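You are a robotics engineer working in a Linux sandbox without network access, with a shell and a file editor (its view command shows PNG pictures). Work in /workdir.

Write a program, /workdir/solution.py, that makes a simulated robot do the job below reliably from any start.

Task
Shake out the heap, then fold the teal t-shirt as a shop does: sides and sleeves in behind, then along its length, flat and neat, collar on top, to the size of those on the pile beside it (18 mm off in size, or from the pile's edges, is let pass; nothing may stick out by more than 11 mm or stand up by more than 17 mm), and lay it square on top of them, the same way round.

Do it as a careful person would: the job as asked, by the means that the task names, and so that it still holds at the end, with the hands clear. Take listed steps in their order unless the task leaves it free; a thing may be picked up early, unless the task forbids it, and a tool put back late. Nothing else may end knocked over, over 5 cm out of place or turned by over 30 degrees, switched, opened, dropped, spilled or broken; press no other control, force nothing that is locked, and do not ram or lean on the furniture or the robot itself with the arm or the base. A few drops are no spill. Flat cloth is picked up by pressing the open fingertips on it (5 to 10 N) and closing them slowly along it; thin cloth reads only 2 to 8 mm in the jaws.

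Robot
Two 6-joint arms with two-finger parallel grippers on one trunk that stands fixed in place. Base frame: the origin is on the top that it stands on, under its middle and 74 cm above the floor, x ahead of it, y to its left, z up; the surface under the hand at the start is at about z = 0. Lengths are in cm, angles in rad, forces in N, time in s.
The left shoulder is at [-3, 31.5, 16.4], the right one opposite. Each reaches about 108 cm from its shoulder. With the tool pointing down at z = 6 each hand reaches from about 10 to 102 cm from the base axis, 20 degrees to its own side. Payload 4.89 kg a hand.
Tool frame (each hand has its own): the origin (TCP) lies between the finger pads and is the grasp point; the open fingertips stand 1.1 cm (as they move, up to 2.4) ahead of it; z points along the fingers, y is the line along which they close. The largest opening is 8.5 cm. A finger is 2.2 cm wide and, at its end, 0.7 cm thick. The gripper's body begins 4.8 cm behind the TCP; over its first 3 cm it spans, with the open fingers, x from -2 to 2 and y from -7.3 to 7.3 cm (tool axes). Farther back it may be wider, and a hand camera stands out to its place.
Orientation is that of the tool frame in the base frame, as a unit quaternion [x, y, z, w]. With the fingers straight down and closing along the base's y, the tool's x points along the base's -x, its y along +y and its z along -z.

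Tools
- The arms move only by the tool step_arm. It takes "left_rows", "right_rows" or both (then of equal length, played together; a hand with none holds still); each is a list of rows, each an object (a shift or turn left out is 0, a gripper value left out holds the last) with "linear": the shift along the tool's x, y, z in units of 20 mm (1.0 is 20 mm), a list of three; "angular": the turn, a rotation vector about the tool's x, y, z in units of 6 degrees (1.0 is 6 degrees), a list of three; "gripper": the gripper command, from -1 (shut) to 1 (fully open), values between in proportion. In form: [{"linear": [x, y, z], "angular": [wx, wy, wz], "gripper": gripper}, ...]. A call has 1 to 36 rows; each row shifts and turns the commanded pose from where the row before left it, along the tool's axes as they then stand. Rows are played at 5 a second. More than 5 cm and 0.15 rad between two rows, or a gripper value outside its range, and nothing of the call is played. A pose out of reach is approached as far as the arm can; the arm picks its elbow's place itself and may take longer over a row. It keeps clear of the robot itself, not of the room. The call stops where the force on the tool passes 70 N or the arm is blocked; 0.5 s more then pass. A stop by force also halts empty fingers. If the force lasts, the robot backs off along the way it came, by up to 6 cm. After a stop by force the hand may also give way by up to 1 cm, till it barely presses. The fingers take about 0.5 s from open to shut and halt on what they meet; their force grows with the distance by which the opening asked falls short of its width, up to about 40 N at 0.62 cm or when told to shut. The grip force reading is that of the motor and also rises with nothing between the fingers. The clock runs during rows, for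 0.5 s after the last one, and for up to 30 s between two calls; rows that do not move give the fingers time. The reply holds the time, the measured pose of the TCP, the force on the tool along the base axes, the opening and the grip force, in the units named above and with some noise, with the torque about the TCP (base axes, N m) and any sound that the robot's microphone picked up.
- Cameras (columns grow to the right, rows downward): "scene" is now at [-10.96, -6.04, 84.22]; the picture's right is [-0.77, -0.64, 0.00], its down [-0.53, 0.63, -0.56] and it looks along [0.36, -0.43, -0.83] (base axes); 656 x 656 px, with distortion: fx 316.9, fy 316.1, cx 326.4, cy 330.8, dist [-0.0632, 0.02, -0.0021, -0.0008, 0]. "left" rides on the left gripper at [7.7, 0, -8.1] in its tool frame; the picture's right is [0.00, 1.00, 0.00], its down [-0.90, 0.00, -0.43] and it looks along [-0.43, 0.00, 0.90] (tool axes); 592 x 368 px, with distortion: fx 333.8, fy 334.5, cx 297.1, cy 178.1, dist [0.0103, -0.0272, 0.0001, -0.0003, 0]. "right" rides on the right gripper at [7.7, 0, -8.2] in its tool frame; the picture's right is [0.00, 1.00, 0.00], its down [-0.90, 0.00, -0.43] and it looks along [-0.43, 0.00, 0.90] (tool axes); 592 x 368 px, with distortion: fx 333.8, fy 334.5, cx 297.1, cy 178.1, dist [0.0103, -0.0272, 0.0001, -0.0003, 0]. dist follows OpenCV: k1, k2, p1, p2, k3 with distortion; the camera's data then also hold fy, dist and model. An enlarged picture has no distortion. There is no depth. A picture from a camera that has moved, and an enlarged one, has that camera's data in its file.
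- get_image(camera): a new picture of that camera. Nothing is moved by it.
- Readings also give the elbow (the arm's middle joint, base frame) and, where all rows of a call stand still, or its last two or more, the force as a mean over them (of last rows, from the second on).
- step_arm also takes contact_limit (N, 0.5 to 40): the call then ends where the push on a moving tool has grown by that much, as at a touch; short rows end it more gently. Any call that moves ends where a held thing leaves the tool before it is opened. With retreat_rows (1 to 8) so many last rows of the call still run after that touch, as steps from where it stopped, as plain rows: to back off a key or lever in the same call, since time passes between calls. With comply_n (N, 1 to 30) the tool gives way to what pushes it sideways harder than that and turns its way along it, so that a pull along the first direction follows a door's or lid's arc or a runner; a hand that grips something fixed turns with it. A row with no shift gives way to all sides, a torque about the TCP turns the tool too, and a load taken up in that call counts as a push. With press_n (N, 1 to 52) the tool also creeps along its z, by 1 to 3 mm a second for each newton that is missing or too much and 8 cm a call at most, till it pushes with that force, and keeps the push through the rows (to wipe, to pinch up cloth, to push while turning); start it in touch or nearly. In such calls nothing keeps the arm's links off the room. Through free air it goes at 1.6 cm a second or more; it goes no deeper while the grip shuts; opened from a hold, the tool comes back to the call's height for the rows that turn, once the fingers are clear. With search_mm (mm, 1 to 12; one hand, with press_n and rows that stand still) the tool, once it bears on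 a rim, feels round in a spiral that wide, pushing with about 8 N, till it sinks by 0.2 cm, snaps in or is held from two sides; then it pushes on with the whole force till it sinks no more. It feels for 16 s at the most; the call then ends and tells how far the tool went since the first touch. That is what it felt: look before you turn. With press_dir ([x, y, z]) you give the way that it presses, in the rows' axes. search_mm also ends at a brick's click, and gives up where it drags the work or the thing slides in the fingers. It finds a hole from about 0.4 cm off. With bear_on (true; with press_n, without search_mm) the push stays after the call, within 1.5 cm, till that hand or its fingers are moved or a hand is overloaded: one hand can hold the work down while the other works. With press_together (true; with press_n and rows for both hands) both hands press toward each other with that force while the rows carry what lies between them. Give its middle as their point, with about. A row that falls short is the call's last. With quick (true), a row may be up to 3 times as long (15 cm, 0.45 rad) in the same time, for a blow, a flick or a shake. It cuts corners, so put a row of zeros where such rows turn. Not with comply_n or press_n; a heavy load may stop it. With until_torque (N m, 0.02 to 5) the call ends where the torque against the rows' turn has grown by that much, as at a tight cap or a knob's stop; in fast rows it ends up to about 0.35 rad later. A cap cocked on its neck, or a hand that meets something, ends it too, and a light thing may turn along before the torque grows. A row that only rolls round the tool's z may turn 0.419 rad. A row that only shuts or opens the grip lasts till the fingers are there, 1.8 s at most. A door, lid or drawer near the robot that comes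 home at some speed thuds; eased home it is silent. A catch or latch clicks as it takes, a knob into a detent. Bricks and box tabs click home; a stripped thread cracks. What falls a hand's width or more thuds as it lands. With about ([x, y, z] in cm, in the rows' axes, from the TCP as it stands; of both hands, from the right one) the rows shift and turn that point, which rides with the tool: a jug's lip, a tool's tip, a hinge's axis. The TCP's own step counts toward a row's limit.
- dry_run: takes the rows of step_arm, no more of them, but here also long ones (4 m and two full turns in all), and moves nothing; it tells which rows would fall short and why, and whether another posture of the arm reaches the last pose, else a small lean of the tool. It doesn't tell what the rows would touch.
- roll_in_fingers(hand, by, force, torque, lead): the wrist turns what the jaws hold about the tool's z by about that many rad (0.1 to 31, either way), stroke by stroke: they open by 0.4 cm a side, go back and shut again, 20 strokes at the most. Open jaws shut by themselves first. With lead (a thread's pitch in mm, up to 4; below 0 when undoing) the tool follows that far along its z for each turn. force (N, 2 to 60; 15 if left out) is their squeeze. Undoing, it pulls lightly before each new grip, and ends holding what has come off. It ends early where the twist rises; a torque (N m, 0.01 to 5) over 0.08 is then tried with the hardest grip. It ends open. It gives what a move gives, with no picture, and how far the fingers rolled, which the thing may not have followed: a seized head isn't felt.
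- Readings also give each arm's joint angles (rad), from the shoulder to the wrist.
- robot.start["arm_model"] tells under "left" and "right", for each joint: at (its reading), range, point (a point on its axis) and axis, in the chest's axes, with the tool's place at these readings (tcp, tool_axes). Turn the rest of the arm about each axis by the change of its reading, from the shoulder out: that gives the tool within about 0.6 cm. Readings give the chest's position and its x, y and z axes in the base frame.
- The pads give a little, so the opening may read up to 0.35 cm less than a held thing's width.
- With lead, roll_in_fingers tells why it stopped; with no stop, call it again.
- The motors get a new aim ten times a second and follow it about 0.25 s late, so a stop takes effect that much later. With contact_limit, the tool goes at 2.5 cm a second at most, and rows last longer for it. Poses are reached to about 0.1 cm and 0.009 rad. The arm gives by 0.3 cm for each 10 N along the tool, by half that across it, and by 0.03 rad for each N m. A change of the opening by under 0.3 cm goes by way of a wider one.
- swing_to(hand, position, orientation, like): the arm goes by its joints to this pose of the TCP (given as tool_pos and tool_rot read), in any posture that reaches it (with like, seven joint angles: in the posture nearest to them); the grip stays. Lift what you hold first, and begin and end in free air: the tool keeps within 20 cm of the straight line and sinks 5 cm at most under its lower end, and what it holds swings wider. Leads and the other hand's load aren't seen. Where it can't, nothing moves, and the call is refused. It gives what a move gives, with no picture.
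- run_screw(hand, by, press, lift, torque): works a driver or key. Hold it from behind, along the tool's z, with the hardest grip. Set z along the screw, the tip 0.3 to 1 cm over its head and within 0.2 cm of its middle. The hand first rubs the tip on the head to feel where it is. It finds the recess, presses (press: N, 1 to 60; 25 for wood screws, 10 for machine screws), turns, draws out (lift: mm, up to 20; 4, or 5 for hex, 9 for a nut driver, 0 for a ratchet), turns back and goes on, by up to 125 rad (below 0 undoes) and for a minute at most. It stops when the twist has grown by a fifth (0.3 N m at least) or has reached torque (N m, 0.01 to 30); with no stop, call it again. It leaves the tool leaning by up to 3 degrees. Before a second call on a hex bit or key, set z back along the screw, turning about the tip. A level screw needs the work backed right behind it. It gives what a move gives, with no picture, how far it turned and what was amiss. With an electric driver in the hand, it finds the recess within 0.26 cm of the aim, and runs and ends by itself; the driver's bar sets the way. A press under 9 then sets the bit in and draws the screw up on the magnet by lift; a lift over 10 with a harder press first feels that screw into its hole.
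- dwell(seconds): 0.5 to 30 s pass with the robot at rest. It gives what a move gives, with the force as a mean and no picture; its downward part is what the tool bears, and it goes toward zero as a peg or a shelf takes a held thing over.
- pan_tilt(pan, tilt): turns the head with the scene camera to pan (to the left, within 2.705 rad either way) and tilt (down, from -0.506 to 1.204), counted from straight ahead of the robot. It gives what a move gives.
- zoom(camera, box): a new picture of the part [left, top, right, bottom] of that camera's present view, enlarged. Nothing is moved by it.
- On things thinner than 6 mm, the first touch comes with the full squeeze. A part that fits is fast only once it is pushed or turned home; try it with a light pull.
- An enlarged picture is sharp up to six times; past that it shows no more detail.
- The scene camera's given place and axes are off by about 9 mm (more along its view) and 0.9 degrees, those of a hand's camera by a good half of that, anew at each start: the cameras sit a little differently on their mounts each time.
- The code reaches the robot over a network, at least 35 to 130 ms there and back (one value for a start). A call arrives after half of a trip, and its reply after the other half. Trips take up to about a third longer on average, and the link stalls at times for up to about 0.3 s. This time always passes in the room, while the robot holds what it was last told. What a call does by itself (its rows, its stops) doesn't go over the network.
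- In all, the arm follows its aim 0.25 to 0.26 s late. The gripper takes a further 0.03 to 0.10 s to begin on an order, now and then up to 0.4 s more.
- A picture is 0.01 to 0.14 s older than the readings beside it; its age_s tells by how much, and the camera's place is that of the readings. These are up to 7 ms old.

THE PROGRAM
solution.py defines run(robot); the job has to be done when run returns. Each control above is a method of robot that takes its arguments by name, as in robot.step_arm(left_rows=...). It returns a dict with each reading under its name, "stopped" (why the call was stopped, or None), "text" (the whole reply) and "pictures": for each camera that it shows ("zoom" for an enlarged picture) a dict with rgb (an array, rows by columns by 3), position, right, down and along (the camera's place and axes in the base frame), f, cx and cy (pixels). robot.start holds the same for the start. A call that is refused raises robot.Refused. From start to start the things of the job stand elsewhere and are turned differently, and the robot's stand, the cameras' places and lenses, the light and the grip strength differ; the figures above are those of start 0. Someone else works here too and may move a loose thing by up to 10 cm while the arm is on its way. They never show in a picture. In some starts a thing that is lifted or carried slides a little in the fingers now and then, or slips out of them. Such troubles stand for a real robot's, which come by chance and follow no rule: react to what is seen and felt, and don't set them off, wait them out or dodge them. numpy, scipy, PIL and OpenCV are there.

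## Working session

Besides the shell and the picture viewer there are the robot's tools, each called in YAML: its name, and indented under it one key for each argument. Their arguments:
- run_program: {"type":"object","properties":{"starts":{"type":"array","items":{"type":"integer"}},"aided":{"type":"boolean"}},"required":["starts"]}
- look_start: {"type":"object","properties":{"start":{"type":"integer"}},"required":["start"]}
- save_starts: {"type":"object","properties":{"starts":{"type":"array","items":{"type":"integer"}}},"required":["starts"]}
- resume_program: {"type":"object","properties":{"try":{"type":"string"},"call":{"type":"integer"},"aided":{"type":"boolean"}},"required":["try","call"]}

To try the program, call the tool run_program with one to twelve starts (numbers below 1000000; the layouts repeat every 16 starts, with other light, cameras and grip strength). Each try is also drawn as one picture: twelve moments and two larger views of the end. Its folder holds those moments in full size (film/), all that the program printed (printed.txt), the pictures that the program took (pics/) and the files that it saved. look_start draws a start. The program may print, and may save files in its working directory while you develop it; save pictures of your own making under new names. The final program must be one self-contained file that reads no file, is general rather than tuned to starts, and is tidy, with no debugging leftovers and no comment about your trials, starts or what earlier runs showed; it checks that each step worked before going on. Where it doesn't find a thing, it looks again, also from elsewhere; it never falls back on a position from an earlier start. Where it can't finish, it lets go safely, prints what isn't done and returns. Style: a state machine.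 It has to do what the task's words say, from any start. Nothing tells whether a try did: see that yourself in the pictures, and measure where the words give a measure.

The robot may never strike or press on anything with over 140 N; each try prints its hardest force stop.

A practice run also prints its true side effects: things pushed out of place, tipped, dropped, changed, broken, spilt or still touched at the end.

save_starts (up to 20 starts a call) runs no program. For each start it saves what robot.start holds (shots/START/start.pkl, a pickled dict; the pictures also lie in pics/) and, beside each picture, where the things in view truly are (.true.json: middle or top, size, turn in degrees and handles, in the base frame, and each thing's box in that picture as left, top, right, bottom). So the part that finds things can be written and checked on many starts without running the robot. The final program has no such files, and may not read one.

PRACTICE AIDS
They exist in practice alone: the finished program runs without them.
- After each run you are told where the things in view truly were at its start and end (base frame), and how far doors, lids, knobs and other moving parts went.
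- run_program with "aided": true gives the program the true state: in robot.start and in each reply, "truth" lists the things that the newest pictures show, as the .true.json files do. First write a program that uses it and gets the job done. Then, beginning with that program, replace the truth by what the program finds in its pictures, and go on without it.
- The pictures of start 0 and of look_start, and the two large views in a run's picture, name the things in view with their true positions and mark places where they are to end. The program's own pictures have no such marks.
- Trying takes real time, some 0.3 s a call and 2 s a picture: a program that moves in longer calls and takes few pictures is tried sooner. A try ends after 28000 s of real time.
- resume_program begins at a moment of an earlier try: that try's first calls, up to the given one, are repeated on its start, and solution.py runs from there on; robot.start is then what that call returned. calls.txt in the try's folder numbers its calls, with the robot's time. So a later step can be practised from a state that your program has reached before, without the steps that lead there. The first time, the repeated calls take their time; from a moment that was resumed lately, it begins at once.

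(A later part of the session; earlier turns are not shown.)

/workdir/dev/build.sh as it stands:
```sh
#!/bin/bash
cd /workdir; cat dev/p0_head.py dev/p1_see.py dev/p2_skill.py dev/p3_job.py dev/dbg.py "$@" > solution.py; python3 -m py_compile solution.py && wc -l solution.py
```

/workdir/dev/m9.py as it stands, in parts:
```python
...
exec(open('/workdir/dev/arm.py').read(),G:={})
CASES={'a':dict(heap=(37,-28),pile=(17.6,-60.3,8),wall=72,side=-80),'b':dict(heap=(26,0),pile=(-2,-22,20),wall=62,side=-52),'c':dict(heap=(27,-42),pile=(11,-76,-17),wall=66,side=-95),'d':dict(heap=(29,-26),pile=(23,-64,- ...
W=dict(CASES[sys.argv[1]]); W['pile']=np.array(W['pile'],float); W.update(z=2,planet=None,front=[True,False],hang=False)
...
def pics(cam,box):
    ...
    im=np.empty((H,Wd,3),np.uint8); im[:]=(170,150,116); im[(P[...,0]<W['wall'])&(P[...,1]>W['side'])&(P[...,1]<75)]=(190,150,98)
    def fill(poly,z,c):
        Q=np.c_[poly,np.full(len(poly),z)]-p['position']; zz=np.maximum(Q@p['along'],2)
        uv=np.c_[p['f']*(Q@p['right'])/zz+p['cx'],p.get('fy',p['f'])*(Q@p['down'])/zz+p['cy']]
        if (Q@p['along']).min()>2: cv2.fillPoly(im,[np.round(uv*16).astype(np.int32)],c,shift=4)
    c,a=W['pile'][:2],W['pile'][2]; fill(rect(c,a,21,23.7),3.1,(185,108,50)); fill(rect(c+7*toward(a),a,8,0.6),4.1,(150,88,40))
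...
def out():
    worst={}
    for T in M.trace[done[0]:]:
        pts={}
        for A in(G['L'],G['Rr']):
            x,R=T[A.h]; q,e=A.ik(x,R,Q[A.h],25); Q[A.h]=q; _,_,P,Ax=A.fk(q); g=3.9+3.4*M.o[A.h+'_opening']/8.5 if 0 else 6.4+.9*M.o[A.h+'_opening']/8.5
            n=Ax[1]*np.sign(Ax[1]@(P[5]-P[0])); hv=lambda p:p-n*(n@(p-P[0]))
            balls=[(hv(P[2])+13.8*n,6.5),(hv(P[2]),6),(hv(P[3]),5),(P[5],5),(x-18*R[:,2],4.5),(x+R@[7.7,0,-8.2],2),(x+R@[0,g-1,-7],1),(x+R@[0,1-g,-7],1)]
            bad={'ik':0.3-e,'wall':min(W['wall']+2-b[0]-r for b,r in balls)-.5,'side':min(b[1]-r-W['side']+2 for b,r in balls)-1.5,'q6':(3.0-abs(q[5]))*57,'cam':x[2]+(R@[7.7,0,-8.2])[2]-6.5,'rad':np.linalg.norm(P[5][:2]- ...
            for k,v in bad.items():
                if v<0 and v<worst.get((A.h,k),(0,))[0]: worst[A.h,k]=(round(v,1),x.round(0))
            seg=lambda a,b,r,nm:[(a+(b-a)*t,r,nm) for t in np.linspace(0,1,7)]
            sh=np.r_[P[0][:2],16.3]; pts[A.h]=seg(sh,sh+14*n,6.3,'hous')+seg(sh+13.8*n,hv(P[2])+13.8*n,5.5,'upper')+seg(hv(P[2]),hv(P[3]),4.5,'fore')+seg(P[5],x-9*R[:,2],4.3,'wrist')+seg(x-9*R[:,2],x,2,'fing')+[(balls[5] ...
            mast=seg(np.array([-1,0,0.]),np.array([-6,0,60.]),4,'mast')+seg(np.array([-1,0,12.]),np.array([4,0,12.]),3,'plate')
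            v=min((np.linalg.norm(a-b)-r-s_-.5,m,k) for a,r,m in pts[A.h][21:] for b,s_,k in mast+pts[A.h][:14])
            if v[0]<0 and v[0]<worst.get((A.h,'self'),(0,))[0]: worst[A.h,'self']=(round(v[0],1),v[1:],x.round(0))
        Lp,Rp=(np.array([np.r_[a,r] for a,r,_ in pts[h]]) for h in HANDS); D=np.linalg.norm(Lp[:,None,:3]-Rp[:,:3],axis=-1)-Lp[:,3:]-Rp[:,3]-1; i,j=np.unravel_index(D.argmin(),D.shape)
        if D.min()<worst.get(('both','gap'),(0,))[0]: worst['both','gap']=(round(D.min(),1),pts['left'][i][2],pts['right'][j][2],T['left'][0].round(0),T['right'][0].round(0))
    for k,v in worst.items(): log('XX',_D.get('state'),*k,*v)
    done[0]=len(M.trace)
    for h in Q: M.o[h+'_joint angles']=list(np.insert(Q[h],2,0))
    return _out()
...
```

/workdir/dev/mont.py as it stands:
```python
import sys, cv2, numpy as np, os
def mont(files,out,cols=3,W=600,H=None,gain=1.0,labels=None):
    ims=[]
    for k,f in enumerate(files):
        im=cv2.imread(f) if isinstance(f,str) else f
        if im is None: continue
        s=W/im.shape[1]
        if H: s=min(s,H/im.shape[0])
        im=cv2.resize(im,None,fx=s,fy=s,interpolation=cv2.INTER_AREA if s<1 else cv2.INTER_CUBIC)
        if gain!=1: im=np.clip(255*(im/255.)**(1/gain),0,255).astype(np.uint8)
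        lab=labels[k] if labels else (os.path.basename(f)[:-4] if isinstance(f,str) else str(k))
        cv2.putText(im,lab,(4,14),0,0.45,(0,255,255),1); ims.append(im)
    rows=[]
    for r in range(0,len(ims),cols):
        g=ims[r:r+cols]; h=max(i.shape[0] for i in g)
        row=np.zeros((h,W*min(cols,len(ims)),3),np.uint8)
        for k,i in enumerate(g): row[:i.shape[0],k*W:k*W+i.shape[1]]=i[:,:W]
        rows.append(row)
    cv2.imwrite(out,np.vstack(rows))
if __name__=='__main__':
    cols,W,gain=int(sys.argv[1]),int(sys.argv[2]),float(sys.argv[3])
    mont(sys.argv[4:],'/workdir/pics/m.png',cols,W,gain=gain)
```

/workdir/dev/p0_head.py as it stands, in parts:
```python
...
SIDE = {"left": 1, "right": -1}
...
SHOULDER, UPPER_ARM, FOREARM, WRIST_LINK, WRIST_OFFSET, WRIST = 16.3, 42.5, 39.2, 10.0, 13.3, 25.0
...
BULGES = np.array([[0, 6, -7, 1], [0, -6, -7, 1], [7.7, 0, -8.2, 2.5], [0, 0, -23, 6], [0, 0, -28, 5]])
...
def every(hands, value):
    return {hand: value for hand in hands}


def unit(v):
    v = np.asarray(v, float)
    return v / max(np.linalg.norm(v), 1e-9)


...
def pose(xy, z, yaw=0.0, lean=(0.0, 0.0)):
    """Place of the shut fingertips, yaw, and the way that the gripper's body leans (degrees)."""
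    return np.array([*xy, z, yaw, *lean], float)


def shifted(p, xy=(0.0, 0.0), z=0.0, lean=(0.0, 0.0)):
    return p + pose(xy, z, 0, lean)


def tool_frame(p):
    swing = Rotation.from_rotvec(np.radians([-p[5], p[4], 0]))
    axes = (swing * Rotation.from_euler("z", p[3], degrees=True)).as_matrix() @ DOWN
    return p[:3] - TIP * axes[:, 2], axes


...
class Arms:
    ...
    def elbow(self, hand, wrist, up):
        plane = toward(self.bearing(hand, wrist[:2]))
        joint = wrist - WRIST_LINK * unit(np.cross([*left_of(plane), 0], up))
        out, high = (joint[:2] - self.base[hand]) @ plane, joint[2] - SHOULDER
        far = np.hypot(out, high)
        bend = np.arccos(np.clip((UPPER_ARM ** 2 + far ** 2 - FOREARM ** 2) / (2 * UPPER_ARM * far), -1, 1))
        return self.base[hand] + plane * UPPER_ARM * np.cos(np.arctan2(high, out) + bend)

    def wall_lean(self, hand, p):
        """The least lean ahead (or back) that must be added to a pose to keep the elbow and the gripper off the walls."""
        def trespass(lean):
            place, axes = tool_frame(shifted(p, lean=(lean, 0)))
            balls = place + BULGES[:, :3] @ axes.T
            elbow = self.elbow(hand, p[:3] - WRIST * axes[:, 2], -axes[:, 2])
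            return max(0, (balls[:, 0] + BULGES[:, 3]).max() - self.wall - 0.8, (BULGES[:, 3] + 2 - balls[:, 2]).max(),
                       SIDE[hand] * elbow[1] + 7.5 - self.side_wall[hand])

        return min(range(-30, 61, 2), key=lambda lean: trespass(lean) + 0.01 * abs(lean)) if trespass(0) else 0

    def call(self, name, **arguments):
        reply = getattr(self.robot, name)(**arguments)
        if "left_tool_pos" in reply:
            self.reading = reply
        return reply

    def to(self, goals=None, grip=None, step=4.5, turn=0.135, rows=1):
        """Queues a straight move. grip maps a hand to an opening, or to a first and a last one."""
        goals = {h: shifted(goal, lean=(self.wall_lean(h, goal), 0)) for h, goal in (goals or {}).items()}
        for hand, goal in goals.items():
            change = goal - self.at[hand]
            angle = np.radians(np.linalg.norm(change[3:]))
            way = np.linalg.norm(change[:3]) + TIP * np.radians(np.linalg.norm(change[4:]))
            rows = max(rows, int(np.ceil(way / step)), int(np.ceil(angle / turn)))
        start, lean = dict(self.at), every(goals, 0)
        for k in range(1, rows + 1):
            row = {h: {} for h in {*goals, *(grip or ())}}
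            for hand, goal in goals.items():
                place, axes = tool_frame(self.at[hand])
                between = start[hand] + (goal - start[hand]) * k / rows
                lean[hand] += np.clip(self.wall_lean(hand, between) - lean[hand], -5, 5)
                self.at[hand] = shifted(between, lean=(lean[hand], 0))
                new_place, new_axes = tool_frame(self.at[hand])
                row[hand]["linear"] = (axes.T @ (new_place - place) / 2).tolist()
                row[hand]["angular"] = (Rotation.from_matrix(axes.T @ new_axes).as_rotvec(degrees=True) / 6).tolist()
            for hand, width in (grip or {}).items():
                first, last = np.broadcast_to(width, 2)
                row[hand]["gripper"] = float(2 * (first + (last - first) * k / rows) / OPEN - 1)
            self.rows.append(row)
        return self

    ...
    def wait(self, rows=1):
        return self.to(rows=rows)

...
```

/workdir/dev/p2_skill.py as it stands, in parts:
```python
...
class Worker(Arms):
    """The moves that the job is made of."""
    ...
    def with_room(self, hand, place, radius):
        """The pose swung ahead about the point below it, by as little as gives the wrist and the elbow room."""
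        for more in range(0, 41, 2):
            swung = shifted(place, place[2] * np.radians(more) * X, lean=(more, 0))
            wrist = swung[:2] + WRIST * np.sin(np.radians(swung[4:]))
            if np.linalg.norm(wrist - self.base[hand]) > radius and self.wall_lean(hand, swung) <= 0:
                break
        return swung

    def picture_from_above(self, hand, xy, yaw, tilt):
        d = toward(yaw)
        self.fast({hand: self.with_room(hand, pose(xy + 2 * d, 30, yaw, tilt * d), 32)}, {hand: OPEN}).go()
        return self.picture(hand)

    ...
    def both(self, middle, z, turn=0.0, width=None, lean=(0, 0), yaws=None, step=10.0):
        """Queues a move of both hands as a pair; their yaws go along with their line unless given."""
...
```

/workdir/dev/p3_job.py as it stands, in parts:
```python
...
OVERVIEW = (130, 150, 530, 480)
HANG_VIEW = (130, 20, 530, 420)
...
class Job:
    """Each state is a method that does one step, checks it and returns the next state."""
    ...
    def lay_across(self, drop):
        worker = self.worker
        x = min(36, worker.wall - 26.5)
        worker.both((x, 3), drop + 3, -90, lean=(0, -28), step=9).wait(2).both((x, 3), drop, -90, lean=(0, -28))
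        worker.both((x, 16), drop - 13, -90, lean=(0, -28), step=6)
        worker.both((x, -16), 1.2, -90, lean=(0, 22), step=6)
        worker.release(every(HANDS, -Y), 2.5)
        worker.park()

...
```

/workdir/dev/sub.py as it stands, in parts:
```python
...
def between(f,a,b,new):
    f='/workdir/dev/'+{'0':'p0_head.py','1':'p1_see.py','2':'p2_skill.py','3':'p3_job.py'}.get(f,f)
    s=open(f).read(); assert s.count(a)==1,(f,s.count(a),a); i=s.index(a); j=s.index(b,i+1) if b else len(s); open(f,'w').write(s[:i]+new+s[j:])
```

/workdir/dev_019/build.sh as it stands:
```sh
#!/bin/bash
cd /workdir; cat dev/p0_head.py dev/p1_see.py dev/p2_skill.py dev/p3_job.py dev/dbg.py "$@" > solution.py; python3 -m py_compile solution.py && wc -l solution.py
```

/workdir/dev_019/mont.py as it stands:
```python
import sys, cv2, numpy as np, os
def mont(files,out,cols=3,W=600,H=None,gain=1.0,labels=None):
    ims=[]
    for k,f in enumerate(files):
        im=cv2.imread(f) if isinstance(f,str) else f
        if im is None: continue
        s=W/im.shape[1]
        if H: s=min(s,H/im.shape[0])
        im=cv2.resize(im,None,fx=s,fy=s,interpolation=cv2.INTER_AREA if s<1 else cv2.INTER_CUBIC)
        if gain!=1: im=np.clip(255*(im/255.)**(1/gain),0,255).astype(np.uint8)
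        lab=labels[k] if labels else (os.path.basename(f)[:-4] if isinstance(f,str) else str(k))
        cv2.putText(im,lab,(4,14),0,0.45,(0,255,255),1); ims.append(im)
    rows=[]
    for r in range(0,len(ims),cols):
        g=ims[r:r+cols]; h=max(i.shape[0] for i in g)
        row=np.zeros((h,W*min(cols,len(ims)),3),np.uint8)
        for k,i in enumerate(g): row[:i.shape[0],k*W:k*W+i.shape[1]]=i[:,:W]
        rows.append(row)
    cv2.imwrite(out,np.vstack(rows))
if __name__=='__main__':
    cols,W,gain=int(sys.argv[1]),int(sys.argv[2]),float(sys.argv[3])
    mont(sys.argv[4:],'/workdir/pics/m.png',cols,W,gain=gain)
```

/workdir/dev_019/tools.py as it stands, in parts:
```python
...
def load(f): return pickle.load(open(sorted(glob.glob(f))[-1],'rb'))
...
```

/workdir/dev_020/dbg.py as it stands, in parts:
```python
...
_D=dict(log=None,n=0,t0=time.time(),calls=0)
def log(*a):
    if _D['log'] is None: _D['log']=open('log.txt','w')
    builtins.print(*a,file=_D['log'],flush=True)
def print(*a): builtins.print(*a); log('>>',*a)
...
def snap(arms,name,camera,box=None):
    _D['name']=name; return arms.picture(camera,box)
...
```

```bash
cd /workdir && sed -i "s/pile=(-2,-22,20),wall=62,side=-52/pile=(-1.7,-21.5,5),wall=62,side=-51.3/; s/(hv(P\[2\]),6),(hv(P\[3\])/(hv(P[2]),7),(hv(P[3])/" dev/m9.py && (timeout 500 python3 dev/m9.py a > /tmp/a.txt 2>&1 & timeout 500 python3 dev/m9.py b > /tmp/b.txt 2>&1; wait); cut -c1-170 /tmp/a.txt | tail -50; echo; cut -c1-170 /tmp/b.txt | tail -70
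```

```text
>> 0 s: survey
>>   table ends at x 72.0 and y -79.8
>>   pile: 21.9 x 24.6 at (17.6, -60.3) heading 8, bulge 0.0
>> 5 s: pick_up
>> 14 s: shake_out
>> 21 s: take_far_corner
>> 28 s: shake_out
>> 35 s: take_far_corner
>> 40 s: spread
  - spread corners width 52.34 front False
>> 56 s: inspect
>>   misfit flat 2.84, folded once 0.01
>> 61 s: spread
  - spread cuff width 50.75 front False
>> 76 s: inspect
>>   misfit flat 1.80, folded once 0.01
>> 81 s: spread
  - spread hem width 30.41 front True
XX lay_across left ik -9.0 [51.  2. 53.]
>> 97 s: change_hands
>> 102 s: spread
  - spread hem width 30.85 front False
>> 118 s: inspect
>>   misfit flat 0.01, folded once 0.01
  - flat [37.6 -0. ] [-1. -0.] sides [17.5 17.5 17.5 17.5 17.5 17.5] hem [23.9  23.91] shoulders [23.35 23.35] sleeves [26.5  26.25]
>> 118 s: fold_first_side
>>   first fold 0.4 from its line, slope -0.000, bulge 0.0
>> 133 s: fold_second_side
>>   strip: 21.5 x 47.9 at (37.5, -0.2) heading -180, bulge 0.0
>> 148 s: fold_length
>>   folded shirt: 21.5 x 25.2 at (26.1, -0.3) heading 180, bulge -0.0
>> 162 s: fetch_pile
>>   pile: 21.9 x 24.6 at (17.6, -60.3) heading 8, bulge 0.0
>>   pile: 21.7 x 24.6 at (38.0, -24.3) heading 0, bulge 0.0
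>> 181 s: stack
>>   folded shirt: 21.5 x 25.2 at (26.1, -0.3) heading 180, bulge -0.0
>> 198 s: check_stack
>>   on the pile: 21.1 x 24.3 at (38.0, -24.3) heading 0, bulge 0.0
>>   0.2 from the pile's edges
>>   pile: 21.0 x 24.3 at (38.0, -61.9) heading -0, bulge 0.0
>>   pile: 21.1 x 24.2 at (18.7, -60.9) heading 0, bulge 0.1
>> 222 s: finish
>> Done: the folded shirt lies on the pile, and the pile is in its place.


>> 0 s: survey
XX survey right side -8.6 [ 44. -49.  39.]
>>   table ends at x 62.0 and y -51.2
>>   pile: 21.9 x 24.7 at (-1.8, -21.5) heading 5, bulge 0.1
>> 6 s: clear_table
>>   pile: 21.8 x 24.5 at (40.0, -37.7) heading 0, bulge 0.0
>> 18 s: pick_up
>> 26 s: shake_out
>> 34 s: take_far_corner
>> 41 s: shake_out
>> 48 s: take_far_corner
>> 52 s: spread
  - spread corners width 51.84 front False
>> 69 s: inspect
>>   misfit flat 2.86, folded once 0.01
>> 74 s: spread
  - spread cuff width 50.19 front False
XX lay_ahead left rad -0.9 [16. 28. 43.]
>> 89 s: inspect
>>   misfit flat 1.76, folded once 0.01
XX inspect right side -0.2 [ 15. -11.   3.]
XX inspect right side -0.2 [ 15. -11.   3.]
>> 94 s: spread
XX spread right side -0.1 [ 17. -11.   4.]
  - spread hem width 30.85 front True
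XX lay_across left ik -8.4 [51.  2. 53.]
>> 112 s: change_hands
>> 117 s: spread
  - spread hem width 30.41 front False
>> 133 s: inspect
>>   misfit flat 0.01, folded once 0.01
  - flat [32.59 -0.01] [-1. -0.] sides [17.5 17.5 17.5 17.5 17.5 17.5] hem [23.91 23.92] shoulders [23.34 23.33] sleeves [26.24 26.26]
>> 133 s: fold_first_side
>>   first fold 0.4 from its line, slope -0.000, bulge 0.0
>> 148 s: fold_second_side
>>   strip: 21.5 x 48.0 at (32.5, -0.2) heading -180, bulge 0.0
>> 164 s: fold_length
>>   setback: the shirt is not under the hand
>> 166 s: recover
>> 170 s: inspect
>>   misfit flat 3.28, folded once 0.40
>> 174 s: spread
  - spread side width 34.73 front False
>> 192 s: inspect
>>   misfit flat 1.77, folded once 0.01
>>   setback: the shirt is not under the hand
>> 194 s: give_up
>>   pile: 21.8 x 24.5 at (40.0, -37.7) heading 0, bulge 0.0
>> Not done: the shirt is not folded and on the pile.
```

```bash
cd /workdir && grep -A8 's: fold_length' /tmp/mkb/log.txt | cut -c1-160; python3 dev/mont.py 3 400 1 $(ls /tmp/mkb/*.jpg | tail -12 | head -6); cp pics/m.png pics/a.png
```

```text
>> 164 s: fold_length
#109 locate<fold_length t 165.9 r28 | 9.3 8.3 14.0 F 0.4 -0.2 -0.8 o8.5 g25 | 17.8 -8.8 14.0 F 0.5 0.3 -0.5 o8.5 g25
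   pic 036_aim_l #110
  - aim left [-0.2  0. ] 0.06
   pic 037_aim_r #111
>>   setback: the shirt is not under the hand
>> 166 s: recover
#112 let_go<recover t 167.6 r29 | 9.3 8.3 20.0 F 0.4 -0.2 -0.8 o4.0 g25 | 17.8 -8.8 20.0 F 0.5 0.3 -0.5 o4.0 g25
#113 park<let_go t 169.5 r29 | 46.0 20.0 42.0 F 0.4 -0.2 -0.8 o8.5 g25 | 46.0 -20.0 42.0 F 0.5 0.3 -0.5 o8.5 g25
```

View /workdir/pics/a.png

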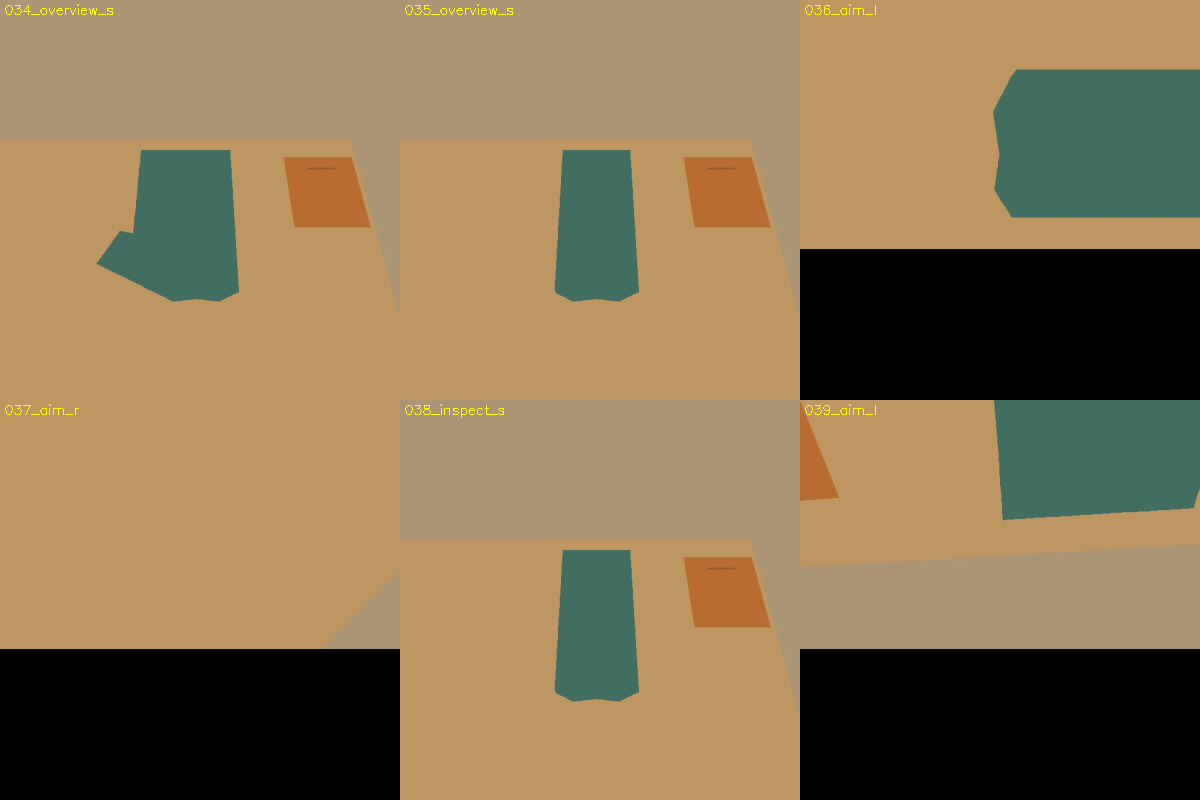

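```bash
cd /workdir && cat > /tmp/e.py <<'E'
import sys; sys.path.insert(0,'dev'); from sub import *
sub('3','''        worker.both((x, 3), drop + 3, -90, lean=(0, -28), step=9).wait(2).both((x, 3), drop, -90, lean=(0, -28))
        worker.both((x, 16), drop - 13, -90, lean=(0, -28), step=6)
''','''        worker.both((x, 7), drop + 3, -90, lean=(0, -12), step=9).wait(2).both((x, 7), drop, -90, lean=(0, -12))
        worker.both((x, 17), drop - 11, -90, lean=(0, -26), step=6)
''')
sub('dev/m9.py',"        if (Q@p['along']).min()>2: cv2","        uv=uv[Q@p['along']>2]\n        if len(uv)>2: cv2")
sub('dev/m9.py',"    def fill(poly,z,c):\n","    def fill(poly,z,c):\n        if len(poly)<9: poly=np.vstack([np.linspace(a,b,20,endpoint=False) for a,b in zip(poly,np.roll(poly,-1,0))])\n")
E
python3 /tmp/e.py && dev/build.sh && (timeout 500 python3 dev/m9.py c > /tmp/a.txt 2>&1 & timeout 500 python3 dev/m9.py b > /tmp/b.txt 2>&1; wait); cut -c1-170 /tmp/a.txt | grep -v ' s: '| tail -50; echo; cut -c1-170 /tmp/b.txt | grep -v ' s: '| tail -70
```

```text
>>   table ends at x 72.0 and y -79.8
>>   pile: 21.9 x 24.6 at (17.6, -60.3) heading 8, bulge 0.0
  - spread corners width 52.34 front False
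>>   misfit flat 2.84, folded once 0.01
  - spread cuff width 50.75 front False
>>   misfit flat 1.80, folded once 0.01
  - spread hem width 30.41 front True
XX lay_across left ik -9.0 [51.  2. 53.]
  - spread hem width 30.85 front False
>>   misfit flat 0.01, folded once 0.01
  - flat [37.6 -0. ] [-1. -0.] sides [17.5 17.5 17.5 17.5 17.5 17.5] hem [23.9  23.91] shoulders [23.35 23.35] sleeves [26.5  26.25]
>>   first fold 0.4 from its line, slope -0.000, bulge 0.0
>>   strip: 21.5 x 47.9 at (37.5, -0.2) heading -180, bulge 0.0
>>   folded shirt: 21.5 x 25.2 at (26.1, -0.3) heading 180, bulge -0.0
>>   pile: 21.9 x 24.6 at (17.6, -60.3) heading 8, bulge 0.0
>>   pile: 21.7 x 24.6 at (38.0, -24.3) heading 0, bulge 0.0
>>   folded shirt: 21.5 x 25.2 at (26.1, -0.3) heading 180, bulge -0.0
>>   on the pile: 21.1 x 24.3 at (38.0, -24.3) heading 0, bulge 0.0
>>   0.2 from the pile's edges
>>   pile: 21.0 x 24.3 at (38.0, -61.9) heading -0, bulge 0.0
>>   pile: 21.1 x 24.2 at (18.7, -60.9) heading 0, bulge 0.1
>> Done: the folded shirt lies on the pile, and the pile is in its place.


XX survey right side -8.6 [ 44. -49.  39.]
>>   table ends at x 62.0 and y -51.2
>>   pile: 21.9 x 24.7 at (-1.8, -21.5) heading 5, bulge 0.1
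>>   pile: 21.8 x 24.5 at (40.0, -37.7) heading 0, bulge 0.0
  - spread corners width 51.84 front False
>>   misfit flat 2.86, folded once 0.01
  - spread cuff width 50.19 front False
XX lay_ahead left rad -0.9 [16. 28. 43.]
>>   misfit flat 1.76, folded once 0.01
XX inspect right side -0.2 [ 15. -11.   3.]
XX inspect right side -0.2 [ 15. -11.   3.]
XX spread right side -0.1 [ 17. -11.   4.]
  - spread hem width 30.85 front True
XX lay_across left ik -8.4 [51.  2. 53.]
  - spread hem width 30.41 front False
>>   misfit flat 0.01, folded once 0.01
  - flat [32.59 -0.01] [-1. -0.] sides [17.5 17.5 17.5 17.5 17.5 17.5] hem [23.91 23.92] shoulders [23.34 23.33] sleeves [26.24 26.26]
>>   first fold 0.4 from its line, slope -0.000, bulge 0.0
>>   strip: 21.5 x 48.0 at (32.5, -0.2) heading -180, bulge 0.0
>>   setback: the shirt is not under the hand
>>   misfit flat 3.28, folded once 0.40
  - spread side width 34.73 front False
>>   misfit flat 1.77, folded once 0.01
>>   setback: the shirt is not under the hand
>>   pile: 21.8 x 24.5 at (40.0, -37.7) heading 0, bulge 0.0
>> Not done: the shirt is not folded and on the pile.

Traceback (most recent call last):
  File "/tmp/e.py", line 7, in <module>
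    sub('dev/m9.py',"        if (Q@p['along']).min()>2: cv2","        uv=uv[Q@p['along']>2]\n        if len(uv)>2: cv2")
    ~~~^^^^^^^^^^^^^^^^^^^^^^^^^^^^^^^^^^^^^^^^^^^^^^^^^^^^^^^^^^^^^^^^^^^^^^^^^^^^^^^^^^^^^^^^^^^^^^^^^^^^^^^^^^^^^^^^^
  File "/workdir/dev/sub.py", line 3, in sub
    s=open(f).read(); assert s.count(a)==1,(f,s.count(a),a); open(f,'w').write(s.replace(a,b))
      ~~~~^^^
FileNotFoundError: [Errno 2] No such file or directory: '/workdir/dev/dev/m9.py'
```

```bash
cd /workdir && cat > /tmp/e.py <<'E'
import sys; sys.path.insert(0,'dev'); from sub import *
sub('m9.py',"        if (Q@p['along']).min()>2: cv2","        uv=uv[Q@p['along']>2]\n        if len(uv)>2: cv2")
sub('m9.py',"    def fill(poly,z,c):\n","    def fill(poly,z,c):\n        if len(poly)<9: poly=np.vstack([np.linspace(a,b,20,endpoint=False) for a,b in zip(poly,np.roll(poly,-1,0))])\n")
E
python3 /tmp/e.py && dev/build.sh && (timeout 500 python3 dev/m9.py c > /tmp/a.txt 2>&1 & timeout 500 python3 dev/m9.py b > /tmp/b.txt 2>&1; wait); cut -c1-170 /tmp/a.txt | grep 'XX\|setback\|one\|Error'; echo; cut -c1-170 /tmp/b.txt | grep  'XX\|setback\|one\|Error\|pile'
```

```text
1375 solution.py
>> Done: the folded shirt lies on the pile, and the pile is in its place.

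XX survey right side -8.6 [ 44. -49.  39.]
>>   pile: 21.9 x 24.6 at (-1.7, -21.5) heading 5, bulge 0.1
>>   pile: 21.8 x 24.5 at (40.0, -37.7) heading -0, bulge 0.0
XX lay_ahead left rad -0.9 [16. 28. 43.]
XX inspect right side -0.2 [ 15. -11.   3.]
XX inspect right side -0.2 [ 15. -11.   3.]
XX spread right side -0.1 [ 17. -11.   4.]
XX fold_second_side right side -0.1 [ 20. -13.   5.]
XX fold_length right side -4.6 [14. -9.  9.]
XX fold_length right side -5.0 [ 8. -9.  8.]
>> 181 s: fetch_pile
>>   pile: 21.8 x 24.5 at (40.0, -37.7) heading -0, bulge 0.0
>>   pile: 21.8 x 24.6 at (35.0, -24.3) heading -0, bulge 0.1
XX stack right side -4.9 [11. -9.  7.]
XX stack right side -2.7 [15. -9.  7.]
>>   on the pile: 21.2 x 24.4 at (35.0, -24.3) heading 0, bulge 0.0
>>   0.2 from the pile's edges
>>   pile: 21.1 x 24.3 at (-0.7, -20.9) heading 0, bulge 0.0
>> Done: the folded shirt lies on the pile, and the pile is in its place.
```

```bash
cd /workdir && cat > /tmp/t.py <<'E'
import os,sys,pickle; os.chdir('/tmp')
src=''.join(open('/workdir/dev/'+f).read() for f in('p0_head.py','p1_see.py','p2_skill.py','p3_job.py')); exec(src)
np.set_printoptions(precision=1,suppress=True,linewidth=200)
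st=pickle.load(open('/workdir/shots/0/start.pkl','rb'))
class R: start=st
w=Worker(R); w.wall=62; w.side_wall['right']=51.2
def el(p):
    pl,ax=tool_frame(p); return w.elbow('right',p[:3]-WRIST*ax[:,2],-ax[:,2])[1]
for y in(-9,-5):
 for x,z in((10,.5),(10,2.4),(10,6),(6,2.4),(6,10),(14,7),(16,14),(20,20),(28,30)):
    p=pose((x,y),z,90); print(x,y,z,'lean',w.wall_lean('right',p),'x-lean',np.array([el(shifted(p,lean=(l,0))) for l in(-10,0,10,20,30,40)]),'y-lean',np.array([el(shifted(p,lean=(0,l))) for l in(5,10,20,30)]))
E
python3 /tmp/t.py
```

```text
10 -9 0.5 lean 0 x-lean [-40.8 -42.2 -42.3 -41.3 -39.7 -37.7] y-lean [-41.  -39.6 -36.2 -32.3]
10 -9 2.4 lean -10 x-lean [-43.6 -44.7 -44.5 -43.2 -41.3 -39.1] y-lean [-43.3 -41.7 -38.1 -34. ]
10 -9 6 lean -30 x-lean [-48.3 -48.8 -48.  -46.3 -44.1 -41.6] y-lean [-47.1 -45.3 -41.2 -36.8]
6 -9 2.4 lean -12 x-lean [-43.7 -45.2 -45.3 -44.2 -42.4 -40. ] y-lean [-43.7 -42.  -38.2 -33.9]
6 -9 10 lean 48 x-lean [-52.6 -53.2 -52.5 -50.8 -48.3 -45.6] y-lean [-51.2 -49.  -44.4 -39.6]
14 -9 7 lean 28 x-lean [-48.6 -48.5 -47.3 -45.4 -43.2 -40.9] y-lean [-46.9 -45.2 -41.4 -37.2]
16 -9 14 lean 38 x-lean [-53.4 -52.1 -50.2 -47.9 -45.5 -43.1] y-lean [-50.6 -48.9 -45.1 -40.9]
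20 -9 20 lean 38 x-lean [-54.  -52.1 -49.9 -47.6 -45.3 -43.1] y-lean [-50.9 -49.4 -46.1 -42.3]
28 -9 30 lean 28 x-lean [-51.2 -49.  -46.9 -44.9 -43.  -41.3] y-lean [-48.2 -47.2 -44.6 -41.6]
10 -5 0.5 lean 0 x-lean [-37.3 -38.6 -38.9 -38.2 -37.  -35.2] y-lean [-37.6 -36.2 -33.  -29.4]
10 -5 2.4 lean 0 x-lean [-39.8 -40.9 -40.9 -40.  -38.6 -36.7] y-lean [-39.6 -38.2 -34.7 -30.8]
10 -5 6 lean -12 x-lean [-44.  -44.7 -44.3 -43.1 -41.3 -39.1] y-lean [-43.1 -41.4 -37.6 -33.4]
6 -5 2.4 lean 0 x-lean [-39.7 -41.  -41.3 -40.6 -39.2 -37.2] y-lean [-39.7 -38.2 -34.7 -30.7]
6 -5 10 lean -30 x-lean [-47.9 -48.6 -48.3 -47.  -45.1 -42.8] y-lean [-46.7 -44.7 -40.4 -35.9]
14 -5 7 lean 14 x-lean [-44.5 -44.8 -44.  -42.6 -40.8 -38.7] y-lean [-43.3 -41.6 -37.9 -33.9]
16 -5 14 lean 30 x-lean [-49.5 -48.8 -47.4 -45.5 -43.4 -41.2] y-lean [-47.2 -45.4 -41.6 -37.4]
20 -5 20 lean 30 x-lean [-50.8 -49.5 -47.7 -45.7 -43.6 -41.5] y-lean [-48.  -46.4 -42.8 -38.9]
28 -5 30 lean 20 x-lean [-49.2 -47.4 -45.4 -43.5 -41.6 -39.9] y-lean [-46.2 -44.9 -42.  -38.6]
```

```bash
cd /workdir && cat > /tmp/e.py <<'E'
import sys; sys.path.insert(0,'dev'); from sub import *
between('0','    def wall_lean(self','    def call(self','''    def roomward(self, hand, xy):
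        """The way to lean that unfolds the arm: ahead, and inward for places between the bases."""
        return unit(X + Y * SIDE[hand] * min(0, SIDE[hand] * unit(xy - self.base[hand])[1]))

    def wall_lean(self, hand, p):
        """The least lean that must be added to a pose to keep the gripper and the elbow off the walls."""
        def trespass(lean):
            place, axes = tool_frame(shifted(p, lean=lean))
            balls = place + BULGES[:, :3] @ axes.T
            elbow = self.elbow(hand, p[:3] - WRIST * axes[:, 2], -axes[:, 2])
            return ((balls[:, 0] + BULGES[:, 3]).max() - self.wall - 0.8, SIDE[hand] * elbow[1] + 7.5 - self.side_wall[hand],
                    (BULGES[:, 3] + 2 - balls[:, 2]).max(), 0)

        ahead, aside, _, _ = trespass(0 * X)
        if max(ahead, aside) <= 0:
            return 0 * X
        d = -X if ahead > aside else self.roomward(hand, p[:2])
        return d * min(range(0, 47, 2), key=lambda lean: max(trespass(lean * d)) + 0.01 * lean)

''')
sub('0','goals = {h: shifted(goal, lean=(self.wall_lean(h, goal), 0))','goals = {h: shifted(goal, lean=self.wall_lean(h, goal))')
sub('0','start, lean = dict(self.at), every(goals, 0)','start, lean = dict(self.at), every(goals, 0 * X)')
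sub('0','''                lean[hand] += np.clip(self.wall_lean(hand, between) - lean[hand], -5, 5)
                self.at[hand] = shifted(between, lean=(lean[hand], 0))''','''                lean[hand] = lean[hand] + np.clip(self.wall_lean(hand, between) - lean[hand], -4, 4)
                self.at[hand] = shifted(between, lean=lean[hand])''')
between('2','        """The pose swung ahead about','    def picture_from_above','''        """The pose swung about the point below it, by as little as gives the wrist and the elbow room."""
        d = self.roomward(hand, place[:2])
        for more in range(0, 41, 2):
            swung = shifted(place, place[2] * np.radians(more) * d, lean=more * d)
            wrist = swung[:2] + WRIST * np.sin(np.radians(swung[4:]))
            if np.linalg.norm(wrist - self.base[hand]) > radius and self.wall_lean(hand, swung)[0] <= 0:
                break
        return swung

''')
E
python3 /tmp/e.py && dev/build.sh && (timeout 500 python3 dev/m9.py d > /tmp/a.txt 2>&1 & timeout 500 python3 dev/m9.py b > /tmp/b.txt 2>&1; wait); cut -c1-170 /tmp/a.txt | grep 'XX\|setback\|one\|Error'; echo; cut -c1-170 /tmp/b.txt | grep  'XX\|setback\|one\|Error\|pile'
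```

```text
1384 solution.py
>> Done: the folded shirt lies on the pile, and the pile is in its place.

XX survey right side -8.6 [ 44. -49.  39.]
>>   pile: 21.9 x 24.6 at (-1.7, -21.5) heading 5, bulge 0.1
>>   pile: 21.8 x 24.5 at (40.0, -37.7) heading -0, bulge 0.0
XX lay_ahead left rad -0.9 [16. 28. 43.]
XX inspect right side -0.3 [ 15. -11.   4.]
XX inspect right side -0.2 [ 15. -11.   3.]
XX spread right side -0.0 [ 17. -11.   5.]
XX fold_second_side right side -0.4 [ 26. -18.  19.]
XX fold_length right side -0.5 [10. -9.  5.]
XX fold_length right side -0.5 [10. -9.  5.]
>> 177 s: fetch_pile
>>   pile: 21.8 x 24.5 at (40.0, -37.7) heading -0, bulge 0.0
>>   pile: 21.8 x 24.6 at (35.0, -24.3) heading -0, bulge 0.0
XX stack right side -0.7 [10. -8.  5.]
XX stack right side -0.6 [14. -9.  5.]
>>   on the pile: 21.2 x 24.4 at (35.0, -24.3) heading 0, bulge 0.1
>>   0.2 from the pile's edges
>>   pile: 21.1 x 24.3 at (-0.7, -20.9) heading 0, bulge 0.1
>> Done: the folded shirt lies on the pile, and the pile is in its place.
```

```bash
cd /workdir && cat >> dev/dbg.py <<'E'
def tlog(tag):
    for t in _D.get('truth') or []: log('  T',tag,t['name'][:12],*[str(t[k]).replace(' ','') for k in t if k not in('name','box')])
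_hold=Worker.check_hold
def _h(s):
    f=sys._getframe(1)
    if 'stack' in (f.f_code.co_name,f.f_back.f_code.co_name): snap(s,'stack_'+f.f_code.co_name,'scene',HANG_VIEW if f.f_code.co_name=='stack' else OVERVIEW)
    return _hold(s)
Worker.check_hold=_h
_meas=Job.measure
def _m(s,*a):
    r=_meas(s,*a); tlog('measure'); return r
Job.measure=_m
_fp=Job.folded_piece
def _f(s):
    try: return _fp(s)
    finally: tlog('piece')
Job.folded_piece=_f
E
dev/build.sh
```

```text
1401 solution.py
```

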